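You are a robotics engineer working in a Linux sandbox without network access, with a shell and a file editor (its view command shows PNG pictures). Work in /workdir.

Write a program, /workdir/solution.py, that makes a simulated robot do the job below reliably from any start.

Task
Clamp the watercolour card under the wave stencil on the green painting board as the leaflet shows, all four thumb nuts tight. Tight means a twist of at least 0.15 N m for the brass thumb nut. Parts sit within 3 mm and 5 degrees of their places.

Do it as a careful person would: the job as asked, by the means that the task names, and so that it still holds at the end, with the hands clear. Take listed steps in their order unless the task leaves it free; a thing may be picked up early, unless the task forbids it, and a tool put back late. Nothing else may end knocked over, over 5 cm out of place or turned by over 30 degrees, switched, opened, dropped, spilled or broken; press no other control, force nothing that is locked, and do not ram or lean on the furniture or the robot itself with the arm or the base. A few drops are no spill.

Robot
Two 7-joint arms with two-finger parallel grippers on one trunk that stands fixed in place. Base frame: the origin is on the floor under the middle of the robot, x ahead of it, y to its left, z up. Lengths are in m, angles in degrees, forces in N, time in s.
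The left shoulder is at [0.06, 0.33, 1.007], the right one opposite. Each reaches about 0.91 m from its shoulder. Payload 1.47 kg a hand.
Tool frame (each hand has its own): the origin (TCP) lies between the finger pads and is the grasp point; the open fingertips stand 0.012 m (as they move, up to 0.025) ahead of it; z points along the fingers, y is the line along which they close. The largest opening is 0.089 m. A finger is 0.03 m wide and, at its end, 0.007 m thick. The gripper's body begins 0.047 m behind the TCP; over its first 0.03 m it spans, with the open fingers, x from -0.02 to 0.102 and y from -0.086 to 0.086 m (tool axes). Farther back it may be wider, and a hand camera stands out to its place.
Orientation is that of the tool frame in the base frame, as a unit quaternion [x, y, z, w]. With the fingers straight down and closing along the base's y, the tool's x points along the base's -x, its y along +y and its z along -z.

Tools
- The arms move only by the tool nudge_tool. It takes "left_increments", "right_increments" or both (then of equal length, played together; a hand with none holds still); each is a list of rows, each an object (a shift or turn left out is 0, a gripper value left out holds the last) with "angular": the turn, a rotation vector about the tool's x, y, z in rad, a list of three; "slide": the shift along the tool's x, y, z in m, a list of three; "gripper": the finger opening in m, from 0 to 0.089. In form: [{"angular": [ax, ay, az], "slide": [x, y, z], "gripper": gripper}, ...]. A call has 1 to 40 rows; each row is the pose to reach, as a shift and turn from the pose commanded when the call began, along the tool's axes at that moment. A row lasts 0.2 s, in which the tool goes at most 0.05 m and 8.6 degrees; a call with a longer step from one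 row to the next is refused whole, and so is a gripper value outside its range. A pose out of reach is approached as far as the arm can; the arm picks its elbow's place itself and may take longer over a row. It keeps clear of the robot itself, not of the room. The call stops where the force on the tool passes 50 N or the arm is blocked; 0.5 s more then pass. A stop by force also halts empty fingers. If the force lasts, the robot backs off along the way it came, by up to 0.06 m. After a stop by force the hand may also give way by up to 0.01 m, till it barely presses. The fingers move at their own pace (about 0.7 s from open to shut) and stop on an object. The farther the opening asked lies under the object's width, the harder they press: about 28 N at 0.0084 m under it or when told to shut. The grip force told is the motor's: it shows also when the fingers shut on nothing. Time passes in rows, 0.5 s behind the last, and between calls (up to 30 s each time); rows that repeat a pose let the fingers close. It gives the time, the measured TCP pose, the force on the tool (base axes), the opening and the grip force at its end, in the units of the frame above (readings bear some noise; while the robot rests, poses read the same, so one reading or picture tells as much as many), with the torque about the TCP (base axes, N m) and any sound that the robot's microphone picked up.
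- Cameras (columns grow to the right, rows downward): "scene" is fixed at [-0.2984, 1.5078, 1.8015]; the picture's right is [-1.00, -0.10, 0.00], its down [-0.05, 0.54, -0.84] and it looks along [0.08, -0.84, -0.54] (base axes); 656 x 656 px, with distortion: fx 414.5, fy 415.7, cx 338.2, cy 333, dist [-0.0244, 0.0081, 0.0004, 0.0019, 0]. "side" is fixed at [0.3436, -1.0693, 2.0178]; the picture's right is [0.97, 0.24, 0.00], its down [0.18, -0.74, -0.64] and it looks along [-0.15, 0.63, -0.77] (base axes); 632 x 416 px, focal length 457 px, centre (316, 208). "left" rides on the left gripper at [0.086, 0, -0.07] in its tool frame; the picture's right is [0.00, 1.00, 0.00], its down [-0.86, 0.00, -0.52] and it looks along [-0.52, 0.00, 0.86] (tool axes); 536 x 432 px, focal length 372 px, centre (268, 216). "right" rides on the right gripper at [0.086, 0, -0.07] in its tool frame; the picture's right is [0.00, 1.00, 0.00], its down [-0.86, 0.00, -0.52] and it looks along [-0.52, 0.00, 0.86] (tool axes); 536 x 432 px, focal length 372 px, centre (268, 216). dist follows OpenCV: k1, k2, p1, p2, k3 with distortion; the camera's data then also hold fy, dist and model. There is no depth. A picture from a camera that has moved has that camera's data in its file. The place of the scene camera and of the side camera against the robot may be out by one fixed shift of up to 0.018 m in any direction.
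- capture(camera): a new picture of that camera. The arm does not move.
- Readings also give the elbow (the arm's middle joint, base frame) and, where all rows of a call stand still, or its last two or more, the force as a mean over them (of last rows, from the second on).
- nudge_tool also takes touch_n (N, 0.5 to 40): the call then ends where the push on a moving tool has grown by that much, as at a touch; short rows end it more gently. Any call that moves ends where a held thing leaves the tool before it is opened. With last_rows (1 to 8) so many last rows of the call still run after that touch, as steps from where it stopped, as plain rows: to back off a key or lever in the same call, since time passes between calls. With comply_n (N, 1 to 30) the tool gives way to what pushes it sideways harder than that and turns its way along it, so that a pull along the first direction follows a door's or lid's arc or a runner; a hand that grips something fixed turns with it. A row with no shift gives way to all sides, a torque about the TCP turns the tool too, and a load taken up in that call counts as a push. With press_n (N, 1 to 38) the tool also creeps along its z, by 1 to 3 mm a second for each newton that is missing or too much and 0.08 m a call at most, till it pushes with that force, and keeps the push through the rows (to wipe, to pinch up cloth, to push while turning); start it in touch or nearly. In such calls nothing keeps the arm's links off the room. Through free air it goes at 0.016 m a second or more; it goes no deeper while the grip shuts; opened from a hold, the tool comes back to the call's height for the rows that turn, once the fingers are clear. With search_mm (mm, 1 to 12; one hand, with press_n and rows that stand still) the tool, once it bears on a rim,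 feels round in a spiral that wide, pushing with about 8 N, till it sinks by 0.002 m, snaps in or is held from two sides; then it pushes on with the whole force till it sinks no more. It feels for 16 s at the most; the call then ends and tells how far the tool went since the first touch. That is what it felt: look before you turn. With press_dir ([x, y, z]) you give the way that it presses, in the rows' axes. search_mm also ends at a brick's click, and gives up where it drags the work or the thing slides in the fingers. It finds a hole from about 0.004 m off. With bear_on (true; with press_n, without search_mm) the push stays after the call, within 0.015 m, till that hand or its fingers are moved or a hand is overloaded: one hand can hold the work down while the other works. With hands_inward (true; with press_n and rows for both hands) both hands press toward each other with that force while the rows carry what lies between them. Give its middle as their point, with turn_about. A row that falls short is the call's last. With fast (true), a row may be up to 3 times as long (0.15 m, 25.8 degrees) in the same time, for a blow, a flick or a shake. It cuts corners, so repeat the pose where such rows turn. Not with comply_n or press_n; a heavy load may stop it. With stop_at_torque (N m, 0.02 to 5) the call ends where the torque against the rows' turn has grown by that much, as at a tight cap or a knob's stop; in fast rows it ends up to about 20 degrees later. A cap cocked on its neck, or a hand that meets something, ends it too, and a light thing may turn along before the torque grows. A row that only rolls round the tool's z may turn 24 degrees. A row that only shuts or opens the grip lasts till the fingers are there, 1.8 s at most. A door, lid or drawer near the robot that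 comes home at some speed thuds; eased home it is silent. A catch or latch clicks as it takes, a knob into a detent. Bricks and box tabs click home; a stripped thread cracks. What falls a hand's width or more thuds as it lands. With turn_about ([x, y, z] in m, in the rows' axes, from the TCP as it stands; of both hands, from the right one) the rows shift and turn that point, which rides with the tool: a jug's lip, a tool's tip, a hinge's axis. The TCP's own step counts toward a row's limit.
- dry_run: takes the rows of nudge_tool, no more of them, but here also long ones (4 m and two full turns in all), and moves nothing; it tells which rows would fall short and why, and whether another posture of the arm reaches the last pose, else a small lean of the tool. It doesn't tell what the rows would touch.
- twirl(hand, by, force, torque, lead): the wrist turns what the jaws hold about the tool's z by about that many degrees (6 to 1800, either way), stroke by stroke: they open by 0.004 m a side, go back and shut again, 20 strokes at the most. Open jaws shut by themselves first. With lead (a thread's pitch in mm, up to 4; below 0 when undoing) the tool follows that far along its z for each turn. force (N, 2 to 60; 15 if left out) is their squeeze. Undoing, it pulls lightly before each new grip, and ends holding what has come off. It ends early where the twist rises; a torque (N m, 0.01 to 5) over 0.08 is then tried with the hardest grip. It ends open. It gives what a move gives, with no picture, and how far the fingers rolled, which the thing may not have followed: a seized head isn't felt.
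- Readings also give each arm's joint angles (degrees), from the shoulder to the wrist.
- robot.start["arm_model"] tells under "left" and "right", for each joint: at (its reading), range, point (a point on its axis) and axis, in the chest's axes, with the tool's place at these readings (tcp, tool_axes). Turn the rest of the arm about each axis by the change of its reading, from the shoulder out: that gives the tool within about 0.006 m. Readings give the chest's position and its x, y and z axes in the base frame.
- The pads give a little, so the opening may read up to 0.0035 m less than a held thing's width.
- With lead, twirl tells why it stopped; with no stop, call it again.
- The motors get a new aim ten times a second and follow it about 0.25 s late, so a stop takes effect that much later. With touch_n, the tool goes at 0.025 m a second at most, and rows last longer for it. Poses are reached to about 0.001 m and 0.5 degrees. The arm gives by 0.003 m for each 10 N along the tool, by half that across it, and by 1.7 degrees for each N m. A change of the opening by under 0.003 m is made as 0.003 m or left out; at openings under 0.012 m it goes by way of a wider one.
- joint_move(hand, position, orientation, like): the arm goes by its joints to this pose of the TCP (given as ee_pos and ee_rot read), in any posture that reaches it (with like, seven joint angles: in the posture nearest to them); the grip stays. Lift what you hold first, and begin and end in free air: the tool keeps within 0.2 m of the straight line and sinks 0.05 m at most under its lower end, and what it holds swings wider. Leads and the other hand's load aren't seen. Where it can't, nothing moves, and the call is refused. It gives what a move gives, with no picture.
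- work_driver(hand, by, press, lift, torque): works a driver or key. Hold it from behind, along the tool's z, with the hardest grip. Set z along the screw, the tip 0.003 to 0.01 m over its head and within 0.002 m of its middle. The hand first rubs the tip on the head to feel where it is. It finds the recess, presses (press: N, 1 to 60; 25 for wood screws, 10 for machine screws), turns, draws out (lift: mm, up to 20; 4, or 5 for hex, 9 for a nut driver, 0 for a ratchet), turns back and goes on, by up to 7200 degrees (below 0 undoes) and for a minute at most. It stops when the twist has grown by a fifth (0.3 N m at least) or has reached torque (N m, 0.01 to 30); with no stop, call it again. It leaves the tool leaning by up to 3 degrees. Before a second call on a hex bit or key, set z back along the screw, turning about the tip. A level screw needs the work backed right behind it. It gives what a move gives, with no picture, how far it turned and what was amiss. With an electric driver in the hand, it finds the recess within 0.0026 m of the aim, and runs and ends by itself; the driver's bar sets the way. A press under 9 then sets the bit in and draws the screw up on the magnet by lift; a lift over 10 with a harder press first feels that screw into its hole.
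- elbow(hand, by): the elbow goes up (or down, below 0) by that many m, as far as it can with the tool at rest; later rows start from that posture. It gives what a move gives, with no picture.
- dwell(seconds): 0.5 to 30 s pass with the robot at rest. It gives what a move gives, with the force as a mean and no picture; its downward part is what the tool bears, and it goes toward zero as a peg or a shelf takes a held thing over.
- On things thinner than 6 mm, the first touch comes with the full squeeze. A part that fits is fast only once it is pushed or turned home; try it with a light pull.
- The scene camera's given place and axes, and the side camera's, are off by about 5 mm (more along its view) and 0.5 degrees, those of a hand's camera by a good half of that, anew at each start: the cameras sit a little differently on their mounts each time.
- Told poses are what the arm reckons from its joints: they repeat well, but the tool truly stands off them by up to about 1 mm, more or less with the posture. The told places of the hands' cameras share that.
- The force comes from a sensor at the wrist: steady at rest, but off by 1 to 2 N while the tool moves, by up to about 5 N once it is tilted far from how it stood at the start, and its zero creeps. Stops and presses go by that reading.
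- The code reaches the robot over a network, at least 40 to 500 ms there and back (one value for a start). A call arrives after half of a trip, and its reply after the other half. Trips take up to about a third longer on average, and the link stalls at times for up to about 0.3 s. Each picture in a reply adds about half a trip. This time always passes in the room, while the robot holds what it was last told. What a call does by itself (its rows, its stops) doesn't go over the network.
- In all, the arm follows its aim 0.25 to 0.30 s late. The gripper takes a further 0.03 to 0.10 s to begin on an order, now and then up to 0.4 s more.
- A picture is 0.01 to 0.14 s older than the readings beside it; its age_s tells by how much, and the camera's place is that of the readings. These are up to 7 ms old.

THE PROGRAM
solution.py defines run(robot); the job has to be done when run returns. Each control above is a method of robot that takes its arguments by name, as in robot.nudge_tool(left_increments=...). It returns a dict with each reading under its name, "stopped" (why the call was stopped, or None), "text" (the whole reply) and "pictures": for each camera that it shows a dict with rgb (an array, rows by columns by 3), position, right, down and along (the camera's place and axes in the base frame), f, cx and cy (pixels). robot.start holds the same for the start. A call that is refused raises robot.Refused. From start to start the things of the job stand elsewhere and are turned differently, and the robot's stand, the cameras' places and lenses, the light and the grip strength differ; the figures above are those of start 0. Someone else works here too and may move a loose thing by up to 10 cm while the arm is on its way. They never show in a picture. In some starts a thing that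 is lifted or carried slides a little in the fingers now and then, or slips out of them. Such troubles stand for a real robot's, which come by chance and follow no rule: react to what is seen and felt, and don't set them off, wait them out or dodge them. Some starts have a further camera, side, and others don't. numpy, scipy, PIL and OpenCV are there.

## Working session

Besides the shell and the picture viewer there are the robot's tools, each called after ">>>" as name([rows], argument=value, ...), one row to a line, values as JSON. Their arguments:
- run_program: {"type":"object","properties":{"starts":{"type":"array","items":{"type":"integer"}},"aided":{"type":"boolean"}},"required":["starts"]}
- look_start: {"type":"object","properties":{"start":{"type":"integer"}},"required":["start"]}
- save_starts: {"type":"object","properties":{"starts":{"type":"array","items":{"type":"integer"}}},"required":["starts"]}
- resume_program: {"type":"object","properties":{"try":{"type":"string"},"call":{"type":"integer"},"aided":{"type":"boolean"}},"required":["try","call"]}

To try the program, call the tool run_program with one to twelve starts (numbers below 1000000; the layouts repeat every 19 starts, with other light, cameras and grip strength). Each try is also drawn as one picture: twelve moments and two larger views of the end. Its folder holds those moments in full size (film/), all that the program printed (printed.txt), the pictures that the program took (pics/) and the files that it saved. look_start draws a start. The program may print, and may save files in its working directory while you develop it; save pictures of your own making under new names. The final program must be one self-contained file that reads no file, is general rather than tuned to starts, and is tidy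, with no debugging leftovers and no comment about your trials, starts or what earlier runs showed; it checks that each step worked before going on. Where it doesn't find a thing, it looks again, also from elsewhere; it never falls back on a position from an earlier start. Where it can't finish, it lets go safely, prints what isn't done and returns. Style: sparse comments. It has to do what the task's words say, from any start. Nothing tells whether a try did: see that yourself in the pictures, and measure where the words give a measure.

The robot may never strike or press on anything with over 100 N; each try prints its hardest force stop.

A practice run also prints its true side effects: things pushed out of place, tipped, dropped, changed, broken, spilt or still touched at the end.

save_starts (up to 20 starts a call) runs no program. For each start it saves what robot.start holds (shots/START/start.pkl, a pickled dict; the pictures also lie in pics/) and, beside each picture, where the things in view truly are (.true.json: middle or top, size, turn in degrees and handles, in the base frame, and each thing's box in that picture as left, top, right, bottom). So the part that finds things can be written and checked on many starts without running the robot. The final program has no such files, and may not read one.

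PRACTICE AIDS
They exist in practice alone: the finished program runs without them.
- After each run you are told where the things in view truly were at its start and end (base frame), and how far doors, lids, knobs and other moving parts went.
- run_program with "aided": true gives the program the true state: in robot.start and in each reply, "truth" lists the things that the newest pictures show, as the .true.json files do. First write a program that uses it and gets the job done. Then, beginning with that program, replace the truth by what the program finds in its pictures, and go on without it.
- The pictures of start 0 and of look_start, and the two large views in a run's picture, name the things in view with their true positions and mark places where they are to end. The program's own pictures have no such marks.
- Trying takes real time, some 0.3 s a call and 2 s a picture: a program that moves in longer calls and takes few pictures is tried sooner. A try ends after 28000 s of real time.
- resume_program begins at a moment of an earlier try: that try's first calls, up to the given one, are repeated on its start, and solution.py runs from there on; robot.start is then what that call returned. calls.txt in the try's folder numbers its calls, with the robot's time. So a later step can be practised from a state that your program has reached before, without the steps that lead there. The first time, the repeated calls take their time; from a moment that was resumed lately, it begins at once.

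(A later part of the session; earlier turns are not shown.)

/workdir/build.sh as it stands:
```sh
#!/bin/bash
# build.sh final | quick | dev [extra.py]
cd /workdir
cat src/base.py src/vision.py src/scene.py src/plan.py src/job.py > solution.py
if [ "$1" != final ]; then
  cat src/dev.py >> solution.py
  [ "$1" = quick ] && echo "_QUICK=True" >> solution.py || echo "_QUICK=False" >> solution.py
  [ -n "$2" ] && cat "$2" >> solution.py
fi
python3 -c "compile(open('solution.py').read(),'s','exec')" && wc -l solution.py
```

```bash
cd /workdir && sed -n 361,700p src/job.py; cat src/dev.py
```

```text
            fit = refine(card, [self.look(arm)], (0.0005, 0.002, 0, 1, 0, 0.7), prior=0.01)
            if fit.score < 0.3:
                raise Lost
            p, R = self.card_grip(arm, fit, leans) or pose
            arm.slide(p - (TABLE + 0.152 - p[2]) * R[:, 2], R, grip=0.04, step=0.012, hold=2)
            if arm.slide(p, R, step=0.002, touch_n=4):
                self.let_go(arm, 0.04)
                raise Lost
            if R[2, 2] > -0.995:
                self.draw_rest_nearer(arm, fit)
                continue
            arm.grip(0)
            if arm.width < 0.001:
                self.let_go(arm, 0.04)
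                raise Lost
            middle = fit.seen_from(arm.p, arm.R).middle * [1, 0, 1]
            arm.held = Thing(CARD, middle - 0.001 * Y, np.column_stack([UP, X, Y]))
            del scene.fixtures[STANDING_CARD]
            arm.slide(arm.p - 0.025 * arm.R[:, 2], step=0.005, hold=0)
            arm.slide(arm.drawn_in(arm.p + 0.045 * UP, arm.R), step=0.02)
            self.check_hold(arm)
            return arm
        raise Lost

    def draw_rest_nearer(self, arm, card):
        """With the fingers loosely round the card, draw its rest into reach."""
        need = min(stud_distance(arm, card.p) - 0.71, 0.035, self.rest_leeway)
        start, play = arm.p, 0.016
        arm.grip(0.014)
        arm.slide(start + (need + play) * unit(at_height(-arm.R[:, 2], 0)), step=0.002, touch_n=12)
        self.rest_leeway -= max(0, np.linalg.norm(arm.p - start) - play)
        self.let_go(arm, 0.04)
        self.survey()

    def above_recess(self, arm, rise, short=0.0):
        """Carry the card to this height over the pose in which it is laid, or short of it, and return that pose."""
        pose = plan_card_lay(self.scene, arm, arm.held)
        if pose is None:
            raise Unfinished("the card cannot be laid on the board")
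        p, R = pose
        if short:
            p = arm.drawn_in(p - short * unit(at_height(R[2, 1] * R[:, 1], 0)), R)
        self.go(arm, arm.drawn_in(p + rise * UP, R), R)
        return p, R

    def feel_card(self, arm):
        """Touch the card's edge down in the recess, to learn how far it has slid between the pads."""
        p, R = self.above_recess(arm, 0.035, 0.03)
        arm.slide(p, R, step=0.002, touch_n=3)
        self.check_hold(arm)
        downhill = -R[2] * [1, 0, 1]
        arm.held.p += max(0, arm.p[2] - p[2] - 0.001) * downhill / (downhill @ downhill)
        arm.slide(arm.p + 0.012 * UP)

    def lay_card(self, arm):
        self.make_way(arm)
        self.above_recess(arm, 0.1)
        self.refit_board(self.look(arm))
        self.feel_card(arm)
        arm.slide(*self.above_recess(arm, 0.012), step=0.002, touch_n=3)
        self.check_hold(arm)
        arm.rows([{"gripper": width} for width in (0.02, 0.04, 0.06, 0.07)])
        arm.held = None
        arm.slide(plan_card_release(self.scene, arm), step=0.004)
        arm.slide(arm.drawn_in(arm.p - 0.02 * arm.R[:, 2] + 0.08 * UP, arm.R))
        self.scene.fixtures[CARD] = self.scene.on_board(CARD_SEAT)

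    def see_card(self):
        """Look closely at the card where it was laid or last seen."""
        scene = self.scene
        card = scene.fixtures[CARD]
        arm = self.nearest_arm(card.p)
        arm.grip(0.089)
        views = [self.view_from(arm, card.middle, turned, 0.25) for turned in (-80, 80)]
        if scene.board.distance(card.middle) < 0.01:
            self.refit_board(*views)
        card = scene.fixtures[CARD] = refine(card, views, (0.002, 0.002, 0.0005, 0.5, 0.5, 1.5))
        if card.score < 0.6 and not scene.find_card(views, around(card.p, 0.2)):
            raise Lost
        return scene.fixtures[CARD]

    def scoop_card(self, card):
        """Take up a card that lies propped on something; None if no edge of it can be had."""
        plan = plan_scoop(self.scene, self.arms, card)
        if plan is None:
            return None
        (arm, p, R, opening, _), held = plan
        self.make_way(arm)
        arm.grip(opening)
        self.travel(arm, p - 0.04 * R[:, 2], R)
        fit = refine(card, [self.look(arm)], (0.001, 0.001, 0.001, 0.3, 0.3, 0.3), prior=0.01)
        if fit.score < 0.3:
            raise Lost
        arm.slide(p + fit.middle - card.middle, R, step=0.002, touch_n=3)
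        arm.rows([{"gripper": width} for width in (0.028, 0.02, 0.012, 0, 0)])
        arm.held = held
        del self.scene.fixtures[CARD]
        arm.slide(arm.drawn_in(arm.p + 0.08 * UP, arm.R), step=0.006, hold=3)
        self.check_hold(arm)
        return arm

    def fit_card(self):
        scene = self.scene
        arm = next((arm for arm in self.arms if arm.held), None)
        if arm is None and CARD not in scene.fixtures:
            arm = self.take_card()
        for force in (3, 6, 9, 12, 12, 12):
            if arm:
                self.lay_card(arm)
            card = self.see_card()
            shift = np.linalg.norm(card.middle - scene.on_board(CARD_SEAT).middle)
            spin = max(abs(wrap(card.yaw - scene.board.yaw, 180)), card.tilt)
            if shift < (0.002 if force < 9 else 0.0025) and spin < 1.5:
                del scene.fixtures[CARD]
                self.card_laid = True
                return
            arm = None if shift < 0.04 and card.tilt < 4 and spin < 25 else self.scoop_card(card)
            if arm is None:
                if scene.support(card.middle[None])[0] < scene.board.p[2] + 0.017 or shift > 0.14:
                    raise Unfinished("the card lies where it cannot be taken up")
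                self.drag(card, scene.board.p - card.middle, wrap(card.yaw - scene.board.yaw, 180), force)
                scene.fixtures[CARD] = scene.on_board(CARD_SEAT)
        raise Lost

    # The stencil, the bars and the nuts

    def line_up(self, arm, seat):
        """Bring the held part just above the studs and return the tool pose at its seat, or None."""
        self.make_way(arm)
        rise = (STUD_TOP - seat.p[2]) * UP
        pose = seat_pose(self.scene, arm, arm.held, seat)
        if pose:
            self.go(arm, pose[0] + rise + 0.018 * UP, pose[1])
            view = self.look(arm)
            if seat.shape is not STENCIL:
                self.refit_board(view)
            pose = seat_pose(self.scene, arm, arm.held, seat)
        if pose:
            self.go(arm, pose[0] + rise + 0.004 * UP, pose[1])
            arm.slide(pose[0] + rise + 0.003 * UP, pose[1])
            self.check_hold(arm)
        return pose

    def press_down(self, arm, rows, force, **options):
        arm.rows(rows, press_n=force, press_dir=(arm.R.T @ -UP).tolist(), **options)
        self.check_hold(arm)

    def lower_over_studs(self, arm, seat, p, R):
        arm.slide(p - 0.002 * UP, R, step=0.001, touch_n=3)
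        self.check_hold(arm)
        on_top = p[2] + STUD_TOP - seat.p[2] - 0.004
        if arm.p[2] > on_top:
            self.press_down(arm, [{}] * 5, 5, search_mm=3)
        if p[2] + 0.0015 < arm.p[2] < on_top:
            self.press_down(arm, [{}] * 8, 6)
        if arm.p[2] > p[2] + 0.004:
            return False
        self.let_go(arm, arm.width + 0.012, 0.07)
        return True

    def start_thread(self, arm, p, R, search):
        """Turn the nut on by most of a turn; it has caught if it then resists a light pull."""
        arm.slide(p + 0.002 * UP, R, step=0.001, touch_n=3)
        if search:
            self.press_down(arm, [{}] * 5, 5, search_mm=3)
        stroke = [{"angular": [0, 0, a]} for a in np.radians(np.arange(1, 38) * 8.0)]
        self.press_down(arm, stroke, 3, turn_about=(arm.held.p * [1, 1, 0]).tolist())
        place = arm.p
        stopped = arm.slide(place + 0.005 * UP, step=0.001, touch_n=3)
        self.check_hold(arm)
        if not stopped or arm.p[2] > place[2] + 0.0015:
            return False
        arm.slide(place)
        arm.grip(0.035)
        nut, arm.held = arm.held.moved(arm.p, arm.R), None
        arm.slide(at_height(nut.p, self.scene.board.p[2] + STUD_TOP + 0.028))
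        return True

    def tighten(self, arm, seat):
        """Turn the nut between the open fingers till the twist is reached."""
        lowest, stopped = self.scene.on_board(seat).p[2] + 0.0285, ""
        for _ in range(4):
            lead = float(np.clip(200 * (arm.p[2] - lowest), 0.05, PITCH))
            stopped = arm.read(self.robot.twirl(hand=arm.hand, by=1800, lead=lead, torque=TIGHT)) or ""
            if "torque asked" in stopped or "nothing" in stopped:
                break
            # the hand drifts up or down from stroke to stroke
            height = np.clip(arm.p[2], lowest, lowest + 0.005)
            if height != arm.p[2]:
                arm.slide(at_height(arm.p, height))
        self.let_go(arm, 0.04, 0.07)
        if "torque asked" not in stopped:
            raise Lost

    def screw_down(self, seat):
        """Tighten a nut that is on its stud already."""
        arm = self.nearest_arm(self.scene.on_board(seat).p)
        R = tool_down(bearing(self.scene.on_board(seat).p - arm.shoulder) - 25)
        arm.grip(0.06)
        self.travel(arm, arm.drawn_in(self.scene.on_board(seat).p + 0.065 * UP, R), R)
        self.refit_board(self.look(arm))
        p = self.scene.on_board(seat).p + 0.032 * UP
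        arm.slide(p + 0.025 * UP, R, grip=0.036, hold=2)
        if arm.slide(p, R, step=0.002, touch_n=4):
            self.let_go(arm, 0.04)
            raise Lost
        self.tighten(arm, seat)

    def check_seated(self, seat):
        """Look whether the part sits on its seat; if not, it counts as loose again."""
        scene = self.scene
        arm = min(self.arms, key=lambda arm: np.linalg.norm(arm.p - scene.board.p))
        self.make_way(arm)
        arm.grip(0.089)
        for turned in (-80, 80, 180):
            view = self.view_from(arm, (scene.board.middle + scene.on_board(seat).middle) / 2, turned, 0.25)
            self.refit_board(view)
            goal = scene.on_board(seat)
            fit = refine(goal, [view], (0.001, 0.001, 0.001, 0, 0, 0.5), prior=0.003)
            if fit.score > 0.4 and colour_share(fit, [view]) > 0.4 and np.linalg.norm(fit.p - goal.p) < 0.003:
                return fit
        scene.fitted.remove(seat)
        raise Lost

    def put_on(self, seat):
        scene = self.scene
        arm = next((arm for arm in self.arms if arm.held), None)
        part, misses = None, 0
        for _ in range(7):
            if arm is None:
                parts = [part] if part else [thing for thing in scene.loose if thing.shape is seat.shape]
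                part, goal = choose_part(scene, self.arms, parts, seat)
                if part is None and any(map(self.draw_clear, parts)):
                    continue
                arm = part and (self.pick_up(part, goal) or self.pick_up(part))
                if arm is None:
                    raise Lost
            pose = self.line_up(arm, seat)
            if pose is None:
                if seat.shape is STENCIL:
                    raise Unfinished("the stencil cannot be brought over the board")
                arm, part = None, self.set_down(arm, seat)
            elif seat.shape is NUT and self.start_thread(arm, *pose, search=misses > 0):
                return self.tighten(arm, seat)
            elif seat.shape is not NUT and self.lower_over_studs(arm, seat, *pose):
                return None
            else:
                arm.slide(arm.drawn_in(arm.p + 0.03 * UP, arm.R), step=0.008)
                misses += 1
                if misses > (1 if seat.shape is STENCIL else 3):
                    break
        raise Lost

    def fit_part(self, seat):
        scene = self.scene
        if seat not in scene.fitted:
            started = [nut for nut in scene.loose if nut.shape is seat.shape is NUT
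                       and np.linalg.norm((nut.middle - scene.on_board(seat).p)[:2]) < 0.006]
            if started:
                self.screw_down(seat)
                scene.loose.remove(started[0])
            else:
                self.put_on(seat)
            scene.fitted.append(seat)
        self.check_seated(seat)

    def bring_board_into_reach(self):
        """Draw the board by the stencil's knob."""
        scene = self.scene
        for _ in range(3):
            shift = plan_drag(scene, self.arms)
            if shift is None or not shift.any():
                return
            stencil = scene.on_board(scene.fitted.pop(0))
            scene.loose.append(stencil)
            try:
                arm = self.grasp(stencil, refit=self.refit_with_board)
            finally:
                scene.loose.remove(stencil)
                scene.fitted.insert(0, SEATS[0])
            if arm is None:
                return
            start, arm.held = arm.p, None
            arm.slide(arm.p + shift + DRAG_LAG * unit(shift), step=0.005, touch_n=20)
            scene.board.p += at_height(arm.p - start, 0)
            self.let_go(arm, 0.034)
            self.refit_board(self.view_from(arm, scene.board.middle, -80, 0.28))

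    def step(self, action, *arguments):
        """Try a step, taking stock anew whenever something has gone astray."""
        for attempt in range(5):
            try:
                if attempt:
                    self.survey()
                return action(*arguments)
            except (Lost, self.robot.Refused):
                pass
        raise Unfinished("a part could not be found or fitted")

    def work(self):
        self.calibrate()
        if not self.card_laid:
            self.step(self.fit_card)
        for seat in SEATS:
            if seat not in self.scene.fitted:
                if seat.shape is not STENCIL:
                    self.step(self.bring_board_into_reach)
                self.step(self.fit_part, seat)
        # each nut takes some load off the others
        for seat in SEATS[3:]:
            self.step(self.bring_board_into_reach)
            self.step(self.screw_down, seat)
            self.tight.append(seat)

    def left_to_do(self):
        left = [] if self.card_laid else ["laying the card"]
        left += [f"fitting {NAMES[seat.shape]}" for seat in SEATS if seat not in self.scene.fitted]
        return left + [f"making sure that {4 - len(self.tight)} of the four thumb nuts are tight"]

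    def finish(self):
        for arm in self.arms:
            with suppress(Lost, self.robot.Refused):
                if arm.held:
                    arm.slide(at_height(arm.p, TABLE + 0.02), step=0.01, touch_n=3)
                    self.let_go(arm, arm.width + 0.012)
                self.park(arm)


def run(robot):
    job = Job(robot)
    try:
        job.work()
    except (Unfinished, Lost, robot.Refused) as trouble:
        print(f"Stopped: {str(trouble) or 'a move fell short'}. Not done: {', '.join(job.left_to_do())}.")
    job.finish()


import builtins as _b, time as _t, pickle as _pk, traceback as _tb, functools as _ft
_log=open('log.txt','w')
def log(*a): _b.print(*a,file=_log,flush=True)
np.set_printoptions(suppress=True,linewidth=220,precision=4)
_SN={id(v):k for k,v in list(globals().items()) if isinstance(v,Shape)}
def _r(x):
    if isinstance(x,Thing): return f"<{_SN[id(x.shape)]} {(x.p*1e3).round(1)} y{x.yaw:.1f} t{x.tilt:.1f} s{x.score:.2f}>"
    if isinstance(x,Arm): return x.hand
    if isinstance(x,Grasp): return f"G({x.arm.hand} {(x.p*1e3).round(1)} {_r(x.R)} o{x.opening:.3f} c{x.cost:.1f})"
    if isinstance(x,np.ndarray): return f"R(y{bearing(-x[:,0]):.0f} t{np.degrees(np.arccos(min(1,-x[2,2]))):.0f})" if x.ndim==2 else str((x*1e3).round(1))
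    if isinstance(x,(tuple,list)): return '('+' '.join(map(_r,x))+')'
    if isinstance(x,(View,Scene,Job)): return ''
    if isinstance(x,float): return f'{x:.4g}'
    return str(x)[:60]
_now=[0]; _depth=[0]; _calls=[0]; _shots=[]; _T={}
def _wrap(owner,name,after=None):
    f=getattr(owner,name) if owner else globals()[name]
    @_ft.wraps(f)
    def g(*a,**k):
        if owner is Job and not after: log(f"{_now[0]:.0f}#{_calls[0]}"+' '*_depth[0],'>',name,_r(a[1:]))
        _depth[0]+=1
        try: r=f(*a,**k)
        except Exception as e:
            log(f"{_now[0]:.0f}#{_calls[0]}"+' '*_depth[0],'!',name,type(e).__name__,str(e)[:200],'line',_tb.extract_tb(e.__traceback__)[-1].lineno); raise
        finally: _depth[0]-=1
        if after:
            s=after(r,*a,**k)
            if s is not None: log(f"{_now[0]:.0f}#{_calls[0]}"+' '*_depth[0],'=',name,s)
        return r
    setattr(owner,name,g) if owner else globals().__setitem__(name,g)
def _st(s): return f"{s.hand} {(s.p*1e3).round(1)} {_r(s.R)} F{np.round(s.reply[s.hand+'_contact_force'],1)} w{s.width*1e3:.1f} J3 {s.q[2]:.0f} J7 {s.q[6]:.0f} {(s.reply['stopped'] or '')[:70]} {s.reply.get('sound','') or ''}"
for n in 'calibrate survey topple scoop_card drag draw_clear screw_down take_card draw_rest_nearer lay_card fit_part pick_up set_down lower_over_studs start_thread tighten finish'.split():
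    if hasattr(Job,n): _wrap(Job,n)
_wrap(Job,'take_stock',lambda r,s,*a:'\n      '.join(map(_r,s.scene.things())))
_wrap(Job,'refit_board',lambda r,s,*a:_r(s.scene.board))
_wrap(Job,'refit_part',lambda r,s,p,v:_r(p)+f' {rating(p,[v]):.2f}')
_wrap(Job,'refit_held',lambda r,s,a,v:_r(a.held)+' pitch %.1f'%np.degrees(np.arcsin(a.held.R[0,2])))
_wrap(Job,'note_hold',lambda r,s,a,p:f"{r} {_r(a.held)} w{a.width*1e3:.1f}")
_wrap(Job,'see_card',lambda r,*a:_r(r))
_wrap(Job,'check_seated',lambda r,*a:_r(r))
_wrap(Job,'line_up',lambda r,s,a,seat:_r(r)+' '+_st(a))
_wrap(None,'plan_scoop',lambda r,*a:_r(r))
_wrap(None,'plan_drag',lambda r,*a:_r(r) if r is None or r.any() else None)
_wrap(Arm,'rows',lambda r,s,rows,**k:f"{list(k)} {_st(s)}" if k or r or s.reply.get('sound') else None)
_wrap(Arm,'swing',lambda r,s,*a:_st(s))
_wrap(Arm,'follow',lambda r,s,q:_st(s)+str((s.q-q).round()) if r or abs(s.q[2])>55 else None)
_look=Job.look
def _keep(s,arm):
    held=arm.held; v=_look(s,arm); _shots.append(dict(call=_calls[0],hand=arm.hand,p=arm.p,R=arm.R,width=arm.width,mount=arm.mount,grey=arm.grey,
        held=held and (_SN[id(held.shape)],held.p,held.R),pic=s.robot.pic)); return v
Job.look=_keep
class _Robot:
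    def __init__(s,r): s.r=r; s.start=r.start; s.Refused=r.Refused
    def __getattr__(s,n):
        f=getattr(s.r,n)
        def g(**k):
            _calls[0]+=1
            if n=='twirl' and _QUICK: return dict(s.last,stopped='torque asked')
            try: r=f(**k)
            except s.Refused as e: log('REFUSED',n,str(e)[:300]); raise
            if n=='capture': s.pic=r['pictures'][k['camera']]
            else: s.last=r
            _now[0]=r.get('time_s',_now[0])
            if n=='twirl': log('   twirl',k,{q:r.get(q) for q in('fingers rolled','strokes','stopped','sound')},r[k['hand']+'_ee_pos'],r[k['hand']+'_moment'])
            for t in r.get('truth',[]):
                if 'card' in t['name'] and _EXP and n!='capture': log('      card',_calls[0],_now[0],t['centre'],t['yaw'],t.get('tilt'),'tcp',r['left_ee_pos'],r['left_gripper_width'],r['left_finger_force'],'dist %.1f'%(1e3*np.linalg.norm(np.subtract(t['centre'],r['left_ee_pos']))))
                if 'tilt' not in t: continue
                key=(t['name'],tuple(t['centre']),t['tilt'])
                if key not in _T:
                    _T[key]=1
                    if _now[0]>150: log('      truth',t['name'][:14],t['centre'],t['yaw'],t['tilt'])
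            return r
        return g
_states={}; _STATE=None; _EXP=None
def _pt(t): return t and (_SN[id(t.shape)],t.p,t.R,t.score)
def _ut(t): return t and Thing(globals()[t[0]],*t[1:])
def _save(j):
    sc=j.scene; st=j.robot.r.start
    _states[_calls[0]]=dict(model=j.model,board=_pt(sc.board),fix=[_pt(t) for t in sc.fixtures.values()],loose=[_pt(t) for t in sc.loose],fitted=[SEATS.index(t) for t in sc.fitted],
        arms=[(a.mount,a.grey,_pt(a.held)) for a in j.arms],card=j.card_laid,surveys=j.surveys)
_init=Job.__init__
def _init2(j,robot):
    if _STATE: robot.start=dict(robot.dwell(seconds=0.5),**_STATE['model'])
    j.model={k:robot.start[k] for k in('arm_model','chest position')}
    _init(j,robot)
    if _STATE:
        S=_STATE; sc=j.scene; sc.board=_ut(S['board']); sc.fixtures={t.shape:t for t in map(_ut,S['fix'])}; sc.loose=list(map(_ut,S['loose'])); sc.fitted=[SEATS[i] for i in S['fitted']]
        for a,(m,g,h) in zip(j.arms,S['arms']): a.mount,a.grey,a.held=m,g,_ut(h)
        j.card_laid,j.surveys=S['card'],S['surveys']; j.calibrate=lambda:None
    if _EXP: j.work=lambda:_EXP(j)
Job.__init__=_init2
def _saving(name):
    f=getattr(Job,name)
    def g(j,*a,**k): _save(j); return f(j,*a,**k)
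    g.__name__=name; setattr(Job,name,g)
for n in('fit_card','lay_card','see_card','fit_part','line_up','survey','screw_down'): _saving(n)
_run=run
def run(robot):
    t=_t.process_time()
    try: _run(_Robot(robot))
    except Exception: log(_tb.format_exc()); _b.print('CRASH',_tb.format_exc()[-120:])
    log('end',_now[0],'cpu',_t.process_time()-t); _pk.dump(_shots,open('shots.pkl','wb')); _pk.dump(_states,open('states.pkl','wb'))
```

```bash
cd /workdir && ./build.sh final && awk 'length>120' solution.py | wc -l && python3 -m pyflakes solution.py 2>&1 | head; ./build.sh dev
```

```text
1805 solution.py
0
python3.13: No module named pyflakes
1910 solution.py
```

>>> run_program(starts=[132,133,134,135,136,137,138,139,140,141,142,143])

```text
start 132: the program ran to its end; ended at 1426 s after 449 calls; force stops 0; side effects: none; picture: runs/039_start132/film.png
truly, at the start (base frame, m): green painting board middle [0.647, -0.022, 0.759], turned -94.0 degrees; stiff watercolour card middle [0.688, 0.204, 0.806], turned 168.0 degrees; wave stencil middle [0.569, 0.229, 0.767], turned -102.0 degrees; clamp bar middle [0.552, -0.15, 0.745], turned 90.0 degrees; clamp bar middle [0.512, -0.325, 0.753], turned 94.0 degrees; brass thumb nut middle [0.627, -0.365, 0.751], turned 21.0 degrees; brass thumb nut middle [0.593, -0.213, 0.755], turned 155.0 degrees; brass thumb nut middle [0.502, -0.195, 0.755], turned -178.0 degrees; brass thumb nut middle [0.755, -0.366, 0.747], turned 148.0 degrees; stencil rest middle [0.596, 0.223, 0.754], turned -102.0 degrees; clamp board middle [0.595, -0.267, 0.744], turned -90.0 degrees
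truly, at the end (base frame, m): green painting board middle [0.648, -0.023, 0.759], turned -94.0 degrees; stiff watercolour card middle [0.648, -0.023, 0.757], turned -94.0 degrees; wave stencil middle [0.647, -0.024, 0.769], turned -93.0 degrees; clamp bar middle [0.653, 0.045, 0.765], turned 86.0 degrees; clamp bar middle [0.643, -0.091, 0.765], turned 87.0 degrees; brass thumb nut middle [0.6, 0.048, 0.777], turned -70.0 degrees; brass thumb nut middle [0.592, -0.088, 0.777], turned -172.0 degrees; brass thumb nut middle [0.695, -0.094, 0.777], turned -170.0 degrees; brass thumb nut middle [0.704, 0.042, 0.777], turned -124.0 degrees; large blue pan middle [0.697, -0.482, 0.748], turned -88.0 degrees; large red pan middle [0.697, -0.542, 0.748], turned -94.0 degrees

start 133: the program ran to its end; ended at 1352 s after 392 calls; force stops 0; side effects: none; picture: runs/039_start133/film.png
truly, at the start (base frame, m): green painting board middle [0.647, 0.035, 0.759], turned -91.0 degrees; stiff watercolour card middle [0.689, 0.255, 0.806], turned 173.0 degrees; wave stencil middle [0.568, 0.27, 0.767], turned -97.0 degrees; clamp bar middle [0.535, -0.102, 0.745], turned -79.0 degrees; clamp bar middle [0.591, -0.182, 0.753], turned -96.0 degrees; brass thumb nut middle [0.595, -0.322, 0.755], turned -127.0 degrees; brass thumb nut middle [0.502, -0.26, 0.751], turned 144.0 degrees; brass thumb nut middle [0.65, -0.331, 0.755], turned 99.0 degrees; brass thumb nut middle [0.709, -0.264, 0.751], turned -112.0 degrees; clamp board middle [0.608, -0.25, 0.744], turned -101.0 degrees; stencil rest middle [0.596, 0.267, 0.754], turned -97.0 degrees
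truly, at the end (base frame, m): green painting board middle [0.648, 0.034, 0.759], turned -90.0 degrees; stiff watercolour card middle [0.648, 0.033, 0.757], turned -90.0 degrees; wave stencil middle [0.649, 0.033, 0.769], turned -90.0 degrees; clamp bar middle [0.647, -0.034, 0.765], turned -90.0 degrees; clamp bar middle [0.649, 0.102, 0.765], turned -90.0 degrees; brass thumb nut middle [0.699, -0.035, 0.777], turned -101.0 degrees; brass thumb nut middle [0.596, 0.102, 0.777], turned 166.0 degrees; brass thumb nut middle [0.595, -0.034, 0.777], turned 127.0 degrees; brass thumb nut middle [0.7, 0.101, 0.777], turned -12.0 degrees; large red pan middle [0.697, -0.492, 0.748], turned -94.0 degrees

start 134: the program ran to its end; ended at 1388 s after 428 calls; force stops 0; side effects: none; picture: runs/039_start134/film.png
truly, at the start (base frame, m): green painting board middle [0.62, -0.065, 0.759], turned 9.0 degrees; stiff watercolour card middle [0.711, 0.171, 0.806], turned -178.0 degrees; wave stencil middle [0.589, 0.167, 0.767], turned -88.0 degrees; clamp bar middle [0.561, -0.259, 0.753], turned -85.0 degrees; clamp bar middle [0.621, -0.304, 0.753], turned -88.0 degrees; brass thumb nut middle [0.486, -0.312, 0.747], turned 2.0 degrees; brass thumb nut middle [0.522, -0.374, 0.751], turned 157.0 degrees; brass thumb nut middle [0.577, -0.376, 0.755], turned 140.0 degrees; brass thumb nut middle [0.774, -0.376, 0.747], turned -58.0 degrees; clamp board middle [0.622, -0.318, 0.744], turned -88.0 degrees; large blue pan middle [0.697, -0.532, 0.748], turned -88.0 degrees; large red pan middle [0.697, -0.592, 0.748], turned -94.0 degrees; stencil rest middle [0.617, 0.168, 0.754], turned -88.0 degrees; large pink pan middle [0.77, -0.532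, 0.748], turned -84.0 degrees
truly, at the end (base frame, m): green painting board middle [0.617, -0.069, 0.759], turned 9.0 degrees; stiff watercolour card middle [0.617, -0.069, 0.757], turned 9.0 degrees; wave stencil middle [0.616, -0.068, 0.769], turned -171.0 degrees; clamp bar middle [0.55, -0.08, 0.765], turned -170.0 degrees; clamp bar middle [0.684, -0.057, 0.765], turned -171.0 degrees; brass thumb nut middle [0.558, -0.131, 0.777], turned 45.0 degrees; brass thumb nut middle [0.675, -0.006, 0.777], turned 162.0 degrees; brass thumb nut middle [0.541, -0.028, 0.777], turned -164.0 degrees; brass thumb nut middle [0.692, -0.109, 0.777], turned -28.0 degrees; clamp board middle [0.622, -0.318, 0.744], turned -88.0 degrees; large blue pan middle [0.697, -0.532, 0.748], turned -88.0 degrees

start 135: the program ran to its end; ended at 1324 s after 374 calls; force stops 0; side effects: none; picture: runs/039_start135/film.png
truly, at the start (base frame, m): green painting board middle [0.544, -0.026, 0.759], turned -52.0 degrees; stiff watercolour card middle [0.694, 0.225, 0.806], turned -180.0 degrees; wave stencil middle [0.572, 0.225, 0.767], turned -90.0 degrees; clamp bar middle [0.6, -0.199, 0.753], turned -90.0 degrees; clamp bar middle [0.634, -0.245, 0.753], turned 81.0 degrees; brass thumb nut middle [0.668, -0.38, 0.747], turned -89.0 degrees; brass thumb nut middle [0.509, -0.279, 0.755], turned -146.0 degrees; brass thumb nut middle [0.511, -0.364, 0.749], turned -72.0 degrees; brass thumb nut middle [0.827, -0.263, 0.747], turned -34.0 degrees; stencil rest middle [0.6, 0.225, 0.754], turned -90.0 degrees; clamp board middle [0.6, -0.265, 0.744], turned -90.0 degrees
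truly, at the end (base frame, m): green painting board middle [0.545, -0.027, 0.759], turned -52.0 degrees; stiff watercolour card middle [0.545, -0.027, 0.757], turned -52.0 degrees; wave stencil middle [0.545, -0.026, 0.769], turned -52.0 degrees; clamp bar middle [0.502, 0.027, 0.765], turned 128.0 degrees; clamp bar middle [0.586, -0.08, 0.765], turned 128.0 degrees; brass thumb nut middle [0.545, -0.112, 0.777], turned -35.0 degrees; brass thumb nut middle [0.627, -0.048, 0.777], turned -134.0 degrees; brass thumb nut middle [0.544, 0.059, 0.777], turned 3.0 degrees; brass thumb nut middle [0.462, -0.005, 0.777], turned -27.0 degrees; large blue pan middle [0.697, -0.482, 0.748], turned -88.0 degrees; large red pan middle [0.697, -0.542, 0.748], turned -94.0 degrees

start 136: the program ran to its end; ended at 1500 s after 431 calls; force stops 0; side effects: none; picture: runs/039_start136/film.png
truly, at the start (base frame, m): green painting board middle [0.674, 0.096, 0.759], turned -10.0 degrees; stiff watercolour card middle [0.744, 0.325, 0.806], turned -180.0 degrees; wave stencil middle [0.622, 0.325, 0.767], turned -90.0 degrees; clamp bar middle [0.679, -0.125, 0.753], turned -102.0 degrees; clamp bar middle [0.668, -0.176, 0.753], turned -102.0 degrees; brass thumb nut middle [0.712, -0.272, 0.755], turned -59.0 degrees; brass thumb nut middle [0.534, -0.268, 0.747], turned 12.0 degrees; brass thumb nut middle [0.564, -0.166, 0.749], turned 147.0 degrees; brass thumb nut middle [0.73, -0.056, 0.747], turned 74.0 degrees; stencil rest middle [0.65, 0.325, 0.754], turned -90.0 degrees; large brown pan middle [0.747, -0.838, 0.748], turned -94.0 degrees; large green pan middle [0.747, -0.502, 0.748], turned -84.0 degrees; wooden paint box middle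 [0.81, -0.67, 0.751], turned -90.0 degrees
truly, at the end (base frame, m): green painting board middle [0.639, 0.105, 0.759], turned -9.0 degrees; stiff watercolour card middle [0.639, 0.105, 0.757], turned -8.0 degrees; wave stencil middle [0.638, 0.106, 0.769], turned -9.0 degrees; clamp bar middle [0.707, 0.095, 0.765], turned 172.0 degrees; clamp bar middle [0.573, 0.116, 0.765], turned 171.0 degrees; brass thumb nut middle [0.699, 0.044, 0.777], turned 33.0 degrees; brass thumb nut middle [0.714, 0.147, 0.777], turned -154.0 degrees; brass thumb nut middle [0.58, 0.167, 0.777], turned -88.0 degrees; brass thumb nut middle [0.564, 0.064, 0.777], turned -129.0 degrees

start 137: the program ran to its end; ended at 1197 s after 351 calls; force stops 0; side effects: none; picture: runs/039_start137/film.png
truly, at the start (base frame, m): green painting board middle [0.572, 0.101, 0.759], turned 94.0 degrees; stiff watercolour card middle [0.694, 0.325, 0.806], turned -180.0 degrees; wave stencil middle [0.572, 0.325, 0.767], turned -90.0 degrees; clamp bar middle [0.554, -0.12, 0.753], turned -86.0 degrees; clamp bar middle [0.557, -0.172, 0.753], turned -86.0 degrees; brass thumb nut middle [0.612, -0.046, 0.747], turned -86.0 degrees; brass thumb nut middle [0.627, -0.27, 0.755], turned 9.0 degrees; brass thumb nut middle [0.563, -0.05, 0.747], turned -47.0 degrees; brass thumb nut middle [0.721, -0.264, 0.747], turned 45.0 degrees; clamp board middle [0.558, -0.186, 0.744], turned -86.0 degrees; large blue pan middle [0.697, -0.382, 0.748], turned -88.0 degrees; large red pan middle [0.697, -0.442, 0.748], turned -94.0 degrees; large pink pan middle [0.77, -0.382, 0.748], turned -84.0 degrees; stencil rest middle [0.6, 0.325, 0.754], turned -90.0 degrees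; large green pan middle [0.697, -0.502, 0.748], turned -84.0 degrees; large black pan middle [0.77, -0.442, 0.748], turned -87.0 degrees
truly, at the end (base frame, m): green painting board middle [0.574, 0.101, 0.759], turned 93.0 degrees; stiff watercolour card middle [0.574, 0.101, 0.757], turned -87.0 degrees; wave stencil middle [0.575, 0.1, 0.769], turned -87.0 degrees; clamp bar middle [0.571, 0.168, 0.765], turned -87.0 degrees; clamp bar middle [0.578, 0.033, 0.765], turned -87.0 degrees; brass thumb nut middle [0.622, 0.172, 0.777], turned 43.0 degrees; brass thumb nut middle [0.63, 0.036, 0.777], turned 160.0 degrees; brass thumb nut middle [0.526, 0.03, 0.777], turned -4.0 degrees; brass thumb nut middle [0.518, 0.166, 0.777], turned -165.0 degrees; stencil rest middle [0.6, 0.325, 0.754], turned -90.0 degrees; large green pan middle [0.697, -0.502, 0.748], turned -84.0 degrees; large red pan middle [0.697, -0.442, 0.748], turned -94.0 degrees

start 138: the program ran to its end; ended at 109 s after 58 calls; force stops 0; side effects: none; picture: runs/039_start138/film.png
truly, at the start (base frame, m): green painting board middle [0.703, -0.055, 0.759], turned -98.0 degrees; stiff watercolour card middle [0.763, 0.167, 0.806], turned 177.0 degrees; wave stencil middle [0.641, 0.173, 0.767], turned -93.0 degrees; clamp bar middle [0.607, -0.21, 0.75], turned 71.0 degrees; clamp bar middle [0.536, -0.339, 0.745], turned -174.0 degrees; brass thumb nut middle [0.588, -0.43, 0.747], turned -87.0 degrees; brass thumb nut middle [0.635, -0.292, 0.755], turned -11.0 degrees; brass thumb nut middle [0.654, -0.431, 0.747], turned 50.0 degrees; brass thumb nut middle [0.741, -0.247, 0.755], turned 44.0 degrees; clamp board middle [0.65, -0.315, 0.744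], turned -90.0 degrees; large blue pan middle [0.747, -0.532, 0.748], turned -88.0 degrees; large red pan middle [0.747, -0.592, 0.748], turned -94.0 degrees; large pink pan middle [0.82, -0.532, 0.748], turned -84.0 degrees; large black pan middle [0.82, -0.592, 0.748], turned -87.0 degrees; large green pan middle [0.747, -0.652, 0.748], turned -84.0 degrees
truly, at the end (base frame, m): green painting board middle [0.703, -0.055, 0.759], turned -98.0 degrees; stiff watercolour card middle [0.763, 0.167, 0.806], turned 177.0 degrees; wave stencil middle [0.641, 0.173, 0.767], turned -93.0 degrees; clamp bar middle [0.607, -0.21, 0.75], turned 71.0 degrees; clamp bar middle [0.536, -0.339, 0.745], turned -174.0 degrees; brass thumb nut middle [0.588, -0.43, 0.747], turned -87.0 degrees; brass thumb nut middle [0.635, -0.292, 0.755], turned -11.0 degrees; brass thumb nut middle [0.654, -0.431, 0.747], turned 50.0 degrees; brass thumb nut middle [0.741, -0.247, 0.755], turned 44.0 degrees
Stopped: row 1 steps farther than a row can; nothing moved. Not done: laying the card, fitting the stencil, fitting a clamp bar, fitting a clamp bar, fitting a thumb nut, fitting a thumb nut, fitting a thumb nut, fitting a thumb nut, making sure that 4 of the four thumb nuts are tight.

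start 139: the program ran to its end; ended at 1427 s after 404 calls; force stops 0; side effects: none; picture: runs/039_start139/film.png
truly, at the start (base frame, m): green painting board middle [0.591, 0.041, 0.759], turned -91.0 degrees; stiff watercolour card middle [0.674, 0.262, 0.806], turned 173.0 degrees; wave stencil middle [0.553, 0.277, 0.767], turned -97.0 degrees; clamp bar middle [0.497, -0.117, 0.749], turned -77.0 degrees; clamp bar middle [0.6, -0.201, 0.753], turned -90.0 degrees; brass thumb nut middle [0.485, -0.23, 0.747], turned -138.0 degrees; brass thumb nut middle [0.639, -0.102, 0.747], turned -124.0 degrees; brass thumb nut middle [0.644, -0.253, 0.755], turned -22.0 degrees; brass thumb nut middle [0.763, -0.169, 0.747], turned -62.0 degrees; clamp board middle [0.6, -0.215, 0.744], turned -90.0 degrees; stencil rest middle [0.581, 0.273, 0.754], turned -97.0 degrees
truly, at the end (base frame, m): green painting board middle [0.591, 0.04, 0.759], turned -91.0 degrees; stiff watercolour card middle [0.591, 0.04, 0.757], turned -90.0 degrees; wave stencil middle [0.591, 0.04, 0.769], turned -91.0 degrees; clamp bar middle [0.591, 0.108, 0.765], turned -91.0 degrees; clamp bar middle [0.59, -0.027, 0.765], turned -91.0 degrees; brass thumb nut middle [0.642, -0.028, 0.777], turned -165.0 degrees; brass thumb nut middle [0.643, 0.108, 0.777], turned -32.0 degrees; brass thumb nut middle [0.538, -0.027, 0.777], turned 21.0 degrees; brass thumb nut middle [0.539, 0.109, 0.777], turned -127.0 degrees; large red pan middle [0.697, -0.492, 0.748], turned -94.0 degrees; large green pan middle [0.697, -0.552, 0.748], turned -84.0 degrees

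start 140: the program ran to its end; ended at 1596 s after 467 calls; force stops 0; side effects: none; picture: runs/039_start140/film.png
truly, at the start (base frame, m): green painting board middle [0.684, -0.023, 0.759], turned 152.0 degrees; stiff watercolour card middle [0.794, 0.225, 0.806], turned -180.0 degrees; wave stencil middle [0.672, 0.225, 0.767], turned -90.0 degrees; clamp bar middle [0.757, -0.327, 0.753], turned 2.0 degrees; clamp bar middle [0.582, -0.367, 0.745], turned -180.0 degrees; brass thumb nut middle [0.657, -0.379, 0.751], turned -63.0 degrees; brass thumb nut middle [0.709, -0.293, 0.755], turned 163.0 degrees; brass thumb nut middle [0.586, -0.255, 0.747], turned -125.0 degrees; brass thumb nut middle [0.807, -0.207, 0.749], turned -24.0 degrees; clamp board middle [0.705, -0.281, 0.744], turned -88.0 degrees; large blue pan middle [0.797, -0.482, 0.748], turned -88.0 degrees
truly, at the end (base frame, m): green painting board middle [0.613, -0.048, 0.759], turned 151.0 degrees; stiff watercolour card middle [0.613, -0.049, 0.757], turned -28.0 degrees; wave stencil middle [0.611, -0.049, 0.769], turned -29.0 degrees; clamp bar middle [0.553, -0.015, 0.765], turned -29.0 degrees; clamp bar middle [0.672, -0.08, 0.765], turned 151.0 degrees; brass thumb nut middle [0.578, 0.03, 0.777], turned 155.0 degrees; brass thumb nut middle [0.697, -0.035, 0.777], turned -179.0 degrees; brass thumb nut middle [0.648, -0.127, 0.777], turned 23.0 degrees; brass thumb nut middle [0.528, -0.062, 0.777], turned 118.0 degrees

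start 141: the program ran to its end; ended at 1324 s after 359 calls; force stops 0; side effects: none; picture: runs/039_start141/film.png
truly, at the start (base frame, m): green painting board middle [0.512, 0.056, 0.759], turned 177.0 degrees; stiff watercolour card middle [0.694, 0.275, 0.806], turned -180.0 degrees; wave stencil middle [0.572, 0.275, 0.767], turned -90.0 degrees; clamp bar middle [0.6, -0.149, 0.753], turned -90.0 degrees; clamp bar middle [0.666, -0.248, 0.753], turned 180.0 degrees; brass thumb nut middle [0.483, -0.16, 0.747], turned -97.0 degrees; brass thumb nut middle [0.602, -0.314, 0.749], turned -15.0 degrees; brass thumb nut middle [0.505, -0.333, 0.747], turned 179.0 degrees; brass thumb nut middle [0.781, -0.236, 0.747], turned 2.0 degrees; stencil rest middle [0.6, 0.275, 0.754], turned -90.0 degrees; clamp board middle [0.6, -0.215, 0.744], turned -90.0 degrees
truly, at the end (base frame, m): green painting board middle [0.512, 0.056, 0.759], turned 177.0 degrees; stiff watercolour card middle [0.512, 0.056, 0.757], turned -3.0 degrees; wave stencil middle [0.511, 0.057, 0.769], turned -3.0 degrees; clamp bar middle [0.444, 0.06, 0.765], turned -3.0 degrees; clamp bar middle [0.579, 0.051, 0.765], turned 177.0 degrees; brass thumb nut middle [0.447, 0.112, 0.777], turned -105.0 degrees; brass thumb nut middle [0.577, 0.0, 0.777], turned 43.0 degrees; brass thumb nut middle [0.441, 0.008, 0.777], turned -122.0 degrees; brass thumb nut middle [0.583, 0.104, 0.777], turned 100.0 degrees; large red pan middle [0.697, -0.492, 0.748], turned -94.0 degrees; large green pan middle [0.697, -0.552, 0.748], turned -84.0 degrees

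start 142: the program ran to its end; ended at 1376 s after 404 calls; force stops 0; side effects: none; picture: runs/039_start142/film.png
truly, at the start (base frame, m): green painting board middle [0.549, 0.023, 0.759], turned -115.0 degrees; stiff watercolour card middle [0.677, 0.27, 0.806], turned 177.0 degrees; wave stencil middle [0.555, 0.277, 0.767], turned -93.0 degrees; clamp bar middle [0.6, -0.149, 0.753], turned -90.0 degrees; clamp bar middle [0.6, -0.201, 0.753], turned -90.0 degrees; brass thumb nut middle [0.542, -0.334, 0.747], turned -119.0 degrees; brass thumb nut middle [0.632, -0.331, 0.747], turned 72.0 degrees; brass thumb nut middle [0.499, -0.269, 0.751], turned 63.0 degrees; brass thumb nut middle [0.762, -0.149, 0.747], turned 4.0 degrees; clamp board middle [0.6, -0.215, 0.744], turned -90.0 degrees; stencil rest middle [0.583, 0.275, 0.754], turned -93.0 degrees; large blue pan middle [0.697, -0.432, 0.748], turned -88.0 degrees
truly, at the end (base frame, m): green painting board middle [0.549, 0.021, 0.759], turned -114.0 degrees; stiff watercolour card middle [0.549, 0.021, 0.757], turned 66.0 degrees; wave stencil middle [0.55, 0.02, 0.769], turned -114.0 degrees; clamp bar middle [0.578, 0.083, 0.765], turned -114.0 degrees; clamp bar middle [0.522, -0.041, 0.765], turned -114.0 degrees; brass thumb nut middle [0.568, -0.063, 0.777], turned -50.0 degrees; brass thumb nut middle [0.474, -0.019, 0.777], turned 140.0 degrees; brass thumb nut middle [0.53, 0.104, 0.777], turned 167.0 degrees; brass thumb nut middle [0.625, 0.061, 0.777], turned 18.0 degrees; large red pan middle [0.697, -0.492, 0.748], turned -94.0 degrees; large green pan middle [0.697, -0.552, 0.748], turned -84.0 degrees

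start 143: the program ran to its end; ended at 1417 s after 411 calls; force stops 0; side effects: none; picture: runs/039_start143/film.png
truly, at the start (base frame, m): green painting board middle [0.611, 0.028, 0.759], turned 123.0 degrees; stiff watercolour card middle [0.686, 0.274, 0.806], turned 180.0 degrees; wave stencil middle [0.564, 0.275, 0.767], turned -90.0 degrees; clamp bar middle [0.587, -0.146, 0.753], turned -90.0 degrees; clamp bar middle [0.514, -0.195, 0.753], turned -88.0 degrees; brass thumb nut middle [0.499, -0.293, 0.755], turned 156.0 degrees; brass thumb nut middle [0.637, -0.197, 0.755], turned 63.0 degrees; brass thumb nut middle [0.666, -0.34, 0.747], turned 106.0 degrees; brass thumb nut middle [0.846, -0.253, 0.747], turned 17.0 degrees; clamp board middle [0.587, -0.212, 0.744], turned -90.0 degrees; stencil rest middle [0.592, 0.274, 0.754], turned -90.0 degrees; large blue pan middle [0.697, -0.432, 0.748], turned -88.0 degrees; large red pan middle [0.697, -0.492, 0.748], turned -94.0 degrees
truly, at the end (base frame, m): green painting board middle [0.6, 0.024, 0.759], turned 123.0 degrees; stiff watercolour card middle [0.601, 0.024, 0.757], turned -57.0 degrees; wave stencil middle [0.599, 0.024, 0.769], turned -57.0 degrees; clamp bar middle [0.563, 0.081, 0.765], turned 123.0 degrees; clamp bar middle [0.637, -0.033, 0.765], turned -57.0 degrees; brass thumb nut middle [0.681, -0.005, 0.777], turned 172.0 degrees; brass thumb nut middle [0.594, -0.062, 0.777], turned 82.0 degrees; brass thumb nut middle [0.607, 0.109, 0.777], turned 130.0 degrees; brass thumb nut middle [0.52, 0.052, 0.777], turned 23.0 degrees; large red pan middle [0.697, -0.492, 0.748], turned -94.0 degrees; large green pan middle [0.697, -0.552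, 0.748], turned -84.0 degrees
```

```bash
cd /workdir && cat runs/039_start138/log.txt | cut -c1-260; tail -15 runs/039_start138/calls.txt | cut -c1-400; cat tools/sm
```

```text
0#0 > calibrate ()
19#8  = follow right [ 559.6 -420.2 1060. ] R(y180 t31) F[-0.3  0.1  0.5] w88.9 J3 -120 J7 -48  [ 107.   50. -120.   -4.   43.   17.  -29.]
25#12  = follow right [ 720.5 -359.5 1060.7] R(y180 t31) F[-0.2  0.3  0.6] w88.9 J3 -126 J7 13  [ 134.  -36. -126.   -1.  -28.    3.   17.]
32#16  = follow right [ 719.4 -118.5 1059.6] R(y-180 t31) F[-0.3  0.3  0.8] w88.9 J3 -126 J7 45  [ 141.  -53. -126.   -2.  -33.   10.   17.]
39#20  = follow right [ 560.  -180.3 1061.2] R(y-180 t31) F[ 0.  -0.1  0.3] w88.9 J3 -117 J7 -2  [ 109.   41. -117.   -1.   44.    3.  -32.]
44#24  = follow right [ 580.5   19.6 1059.8] R(y-180 t31) F[-0.2 -0.2  0.5] w88.9 J3 -113 J7 66  [ 125.  -34. -113.   -2.  -25.   11.   14.]
53#29  = follow right [ 400.1 -499.3 1079.9] R(y-180 t0) F[0.2 0.2 0.3] w88.9 J3 -149 J7 -38  [ 142.   42. -149.   -0.   12.    1.  -11.]
90#48  = follow right [669.4 -68.8 897.3] R(y-157 t15) F[0.2 0.  0.4] w88.9 J3 -123 J7 26  [ 138.  -77. -123.   -3.  -48.   12.   26.]
REFUSED nudge_tool row 1 steps farther than a row can; nothing moved
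100#54    ! rows Refused row 1 steps farther than a row can; nothing moved line 53
100#54   ! follow Refused row 1 steps farther than a row can; nothing moved line 53
100#54  ! calibrate Refused row 1 steps farther than a row can; nothing moved line 53
100#54 > finish ()
end 109.1 cpu 5.770155229
43 72.0 s nudge_tool
44 72.2 s capture
45 82.3 s nudge_tool
46 83.6 s nudge_tool
47 84.9 s elbow
48 89.7 s nudge_tool
49 90.9 s nudge_tool
50 91.1 s capture
51 92.6 s elbow
52 97.9 s nudge_tool
53 99.9 s nudge_tool
54 101.3 s elbow
55 106.6 s nudge_tool
56 107.9 s nudge_tool
57 109.1 s nudge_tool
#!/bin/bash
# sm run_number : one block per start with the notable events
cd /workdir/runs
for d in ${1}_start*; do echo "== $d $(tail -1 $d/log.txt | cut -c1-30) $(grep -h 'Stopped\|CRASH' $d/printed.txt | cut -c1-110)"
grep -h "left the tool\|thud\| ! \|> survey\|set_down (\|REFUSED\|> drag (\|= swing\|search_mm\|draw_rest\|plan_drag\|note_hold False" $d/log.txt | sed 's/  */ /g; s/^\([0-9]*\)#[0-9]* [=>] \(survey\|set_down\|drag\|draw_rest\|plan_drag\|raise_elbow\|swing\|note_hold\).*/\1:\2/; s/^\([0-9]*\)#[0-9]* ! \([a-z_]*\) .*/\1:!\2/; s/^\([0-9]*\)#.*left the tool.*/\1:SLIP/; s/^\([0-9]*\)#.*search_mm.*/\1:search/; s/^\([0-9]*\)#.*= follow.*\(\[[^[]*\]\)$/\1:follow\2/; s/REFUSED.*/REF/' | head -${2:-30} | tr '\n' ' '; echo; done
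```

```bash
cd /workdir && tools/sm 039 2>&1 | cut -c1-220 | head -120; grep -l REFUSED runs/0*/log.txt
```

```text
== 039_start132 end 1426.3 cpu 79.898602232 
732:note_hold 740:!refit_part 740:!pick_up 740:!fit_part 740:survey 828:set_down 1094:set_down 
== 039_start133 end 1351.7 cpu 76.762189843999 
772:set_down 1025:set_down 
== 039_start134 end 1388.2 cpu 90.223682005 
332:note_hold 338:!refit_part 338:!pick_up 338:!fit_part 338:survey 456:search 1066:set_down 
== 039_start135 end 1323.8 cpu 60.530298725 
986:set_down 
== 039_start136 end 1499.9 cpu 77.688783512 
265:plan_drag 446:set_down 721:set_down 1175:set_down 
== 039_start137 end 1196.8 cpu 48.442905601999 

== 039_start138 end 109.1 cpu 5.770155229 Stopped: row 1 steps farther than a row can; nothing moved. Not done: laying the card, fitting the stencil, fi
REF 100:!rows 100:!follow 100:!calibrate 
== 039_start139 end 1427.0 cpu 62.583300398999 
319:drag 802:set_down 1061:set_down 
== 039_start140 end 1596.3 cpu 114.93769459299 
175:draw_rest 184:survey 398:plan_drag 981:set_down 1230:set_down 
== 039_start141 end 1324.0 cpu 59.864290162 
964:set_down 
== 039_start142 end 1375.6 cpu 65.57661795 
215:drag 799:set_down 1030:set_down 
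== 039_start143 end 1417.0 cpu 66.51284727 
228:drag 312:plan_drag 1048:set_down 1125:search 
runs/018_start7/log.txt
runs/020_start57/log.txt
runs/020_start58/log.txt
runs/020_start59/log.txt
runs/020_start60/log.txt
runs/020_start64/log.txt
runs/021_start58/log.txt
runs/021_start62/log.txt
runs/021_start65/log.txt
runs/026_start88/log.txt
runs/026_start91/log.txt
runs/027_start92/log.txt
runs/039_start138/log.txt
```

```bash
cd /workdir && ls runs/039_start138; head -20 runs/039_start138/calls.txt; grep -h "REFUSED" runs/0*/log.txt | cut -c1-200 | sort | uniq -c; grep -c "J3 -\?1[0-9][0-9]" runs/03[1269]*/log.txt | grep -v ":0"
```

```text
calls.txt
film
film.png
log.txt
pics
printed.txt
shots.pkl
solution.py
states.pkl
1 5.1 s nudge_tool
2 6.8 s nudge_tool
3 8.0 s nudge_tool
4 9.1 s nudge_tool
5 10.7 s elbow
6 11.6 s nudge_tool
7 16.9 s nudge_tool
8 18.7 s nudge_tool
9 19.8 s nudge_tool
10 20.1 s capture
11 21.7 s elbow
12 24.9 s nudge_tool
13 26.1 s nudge_tool
14 26.3 s capture
15 27.6 s elbow
16 32.4 s nudge_tool
17 33.6 s nudge_tool
18 33.8 s capture
19 35.1 s elbow
20 38.7 s nudge_tool
     18 REFUSED joint_move it found no way there; nothing moved
      4 REFUSED nudge_tool row 1 steps farther than a row can; nothing moved
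runs/031_start103/log.txt:8
runs/031_start110/log.txt:7
runs/036_start126/log.txt:22
runs/039_start138/log.txt:7
```

>>> save_starts(starts=[138])

```text
shots/138: start.pkl, pics/000_scene.true.json, pics/000_right.true.json, pics/000_left.true.json, pics/000_side.true.json
```

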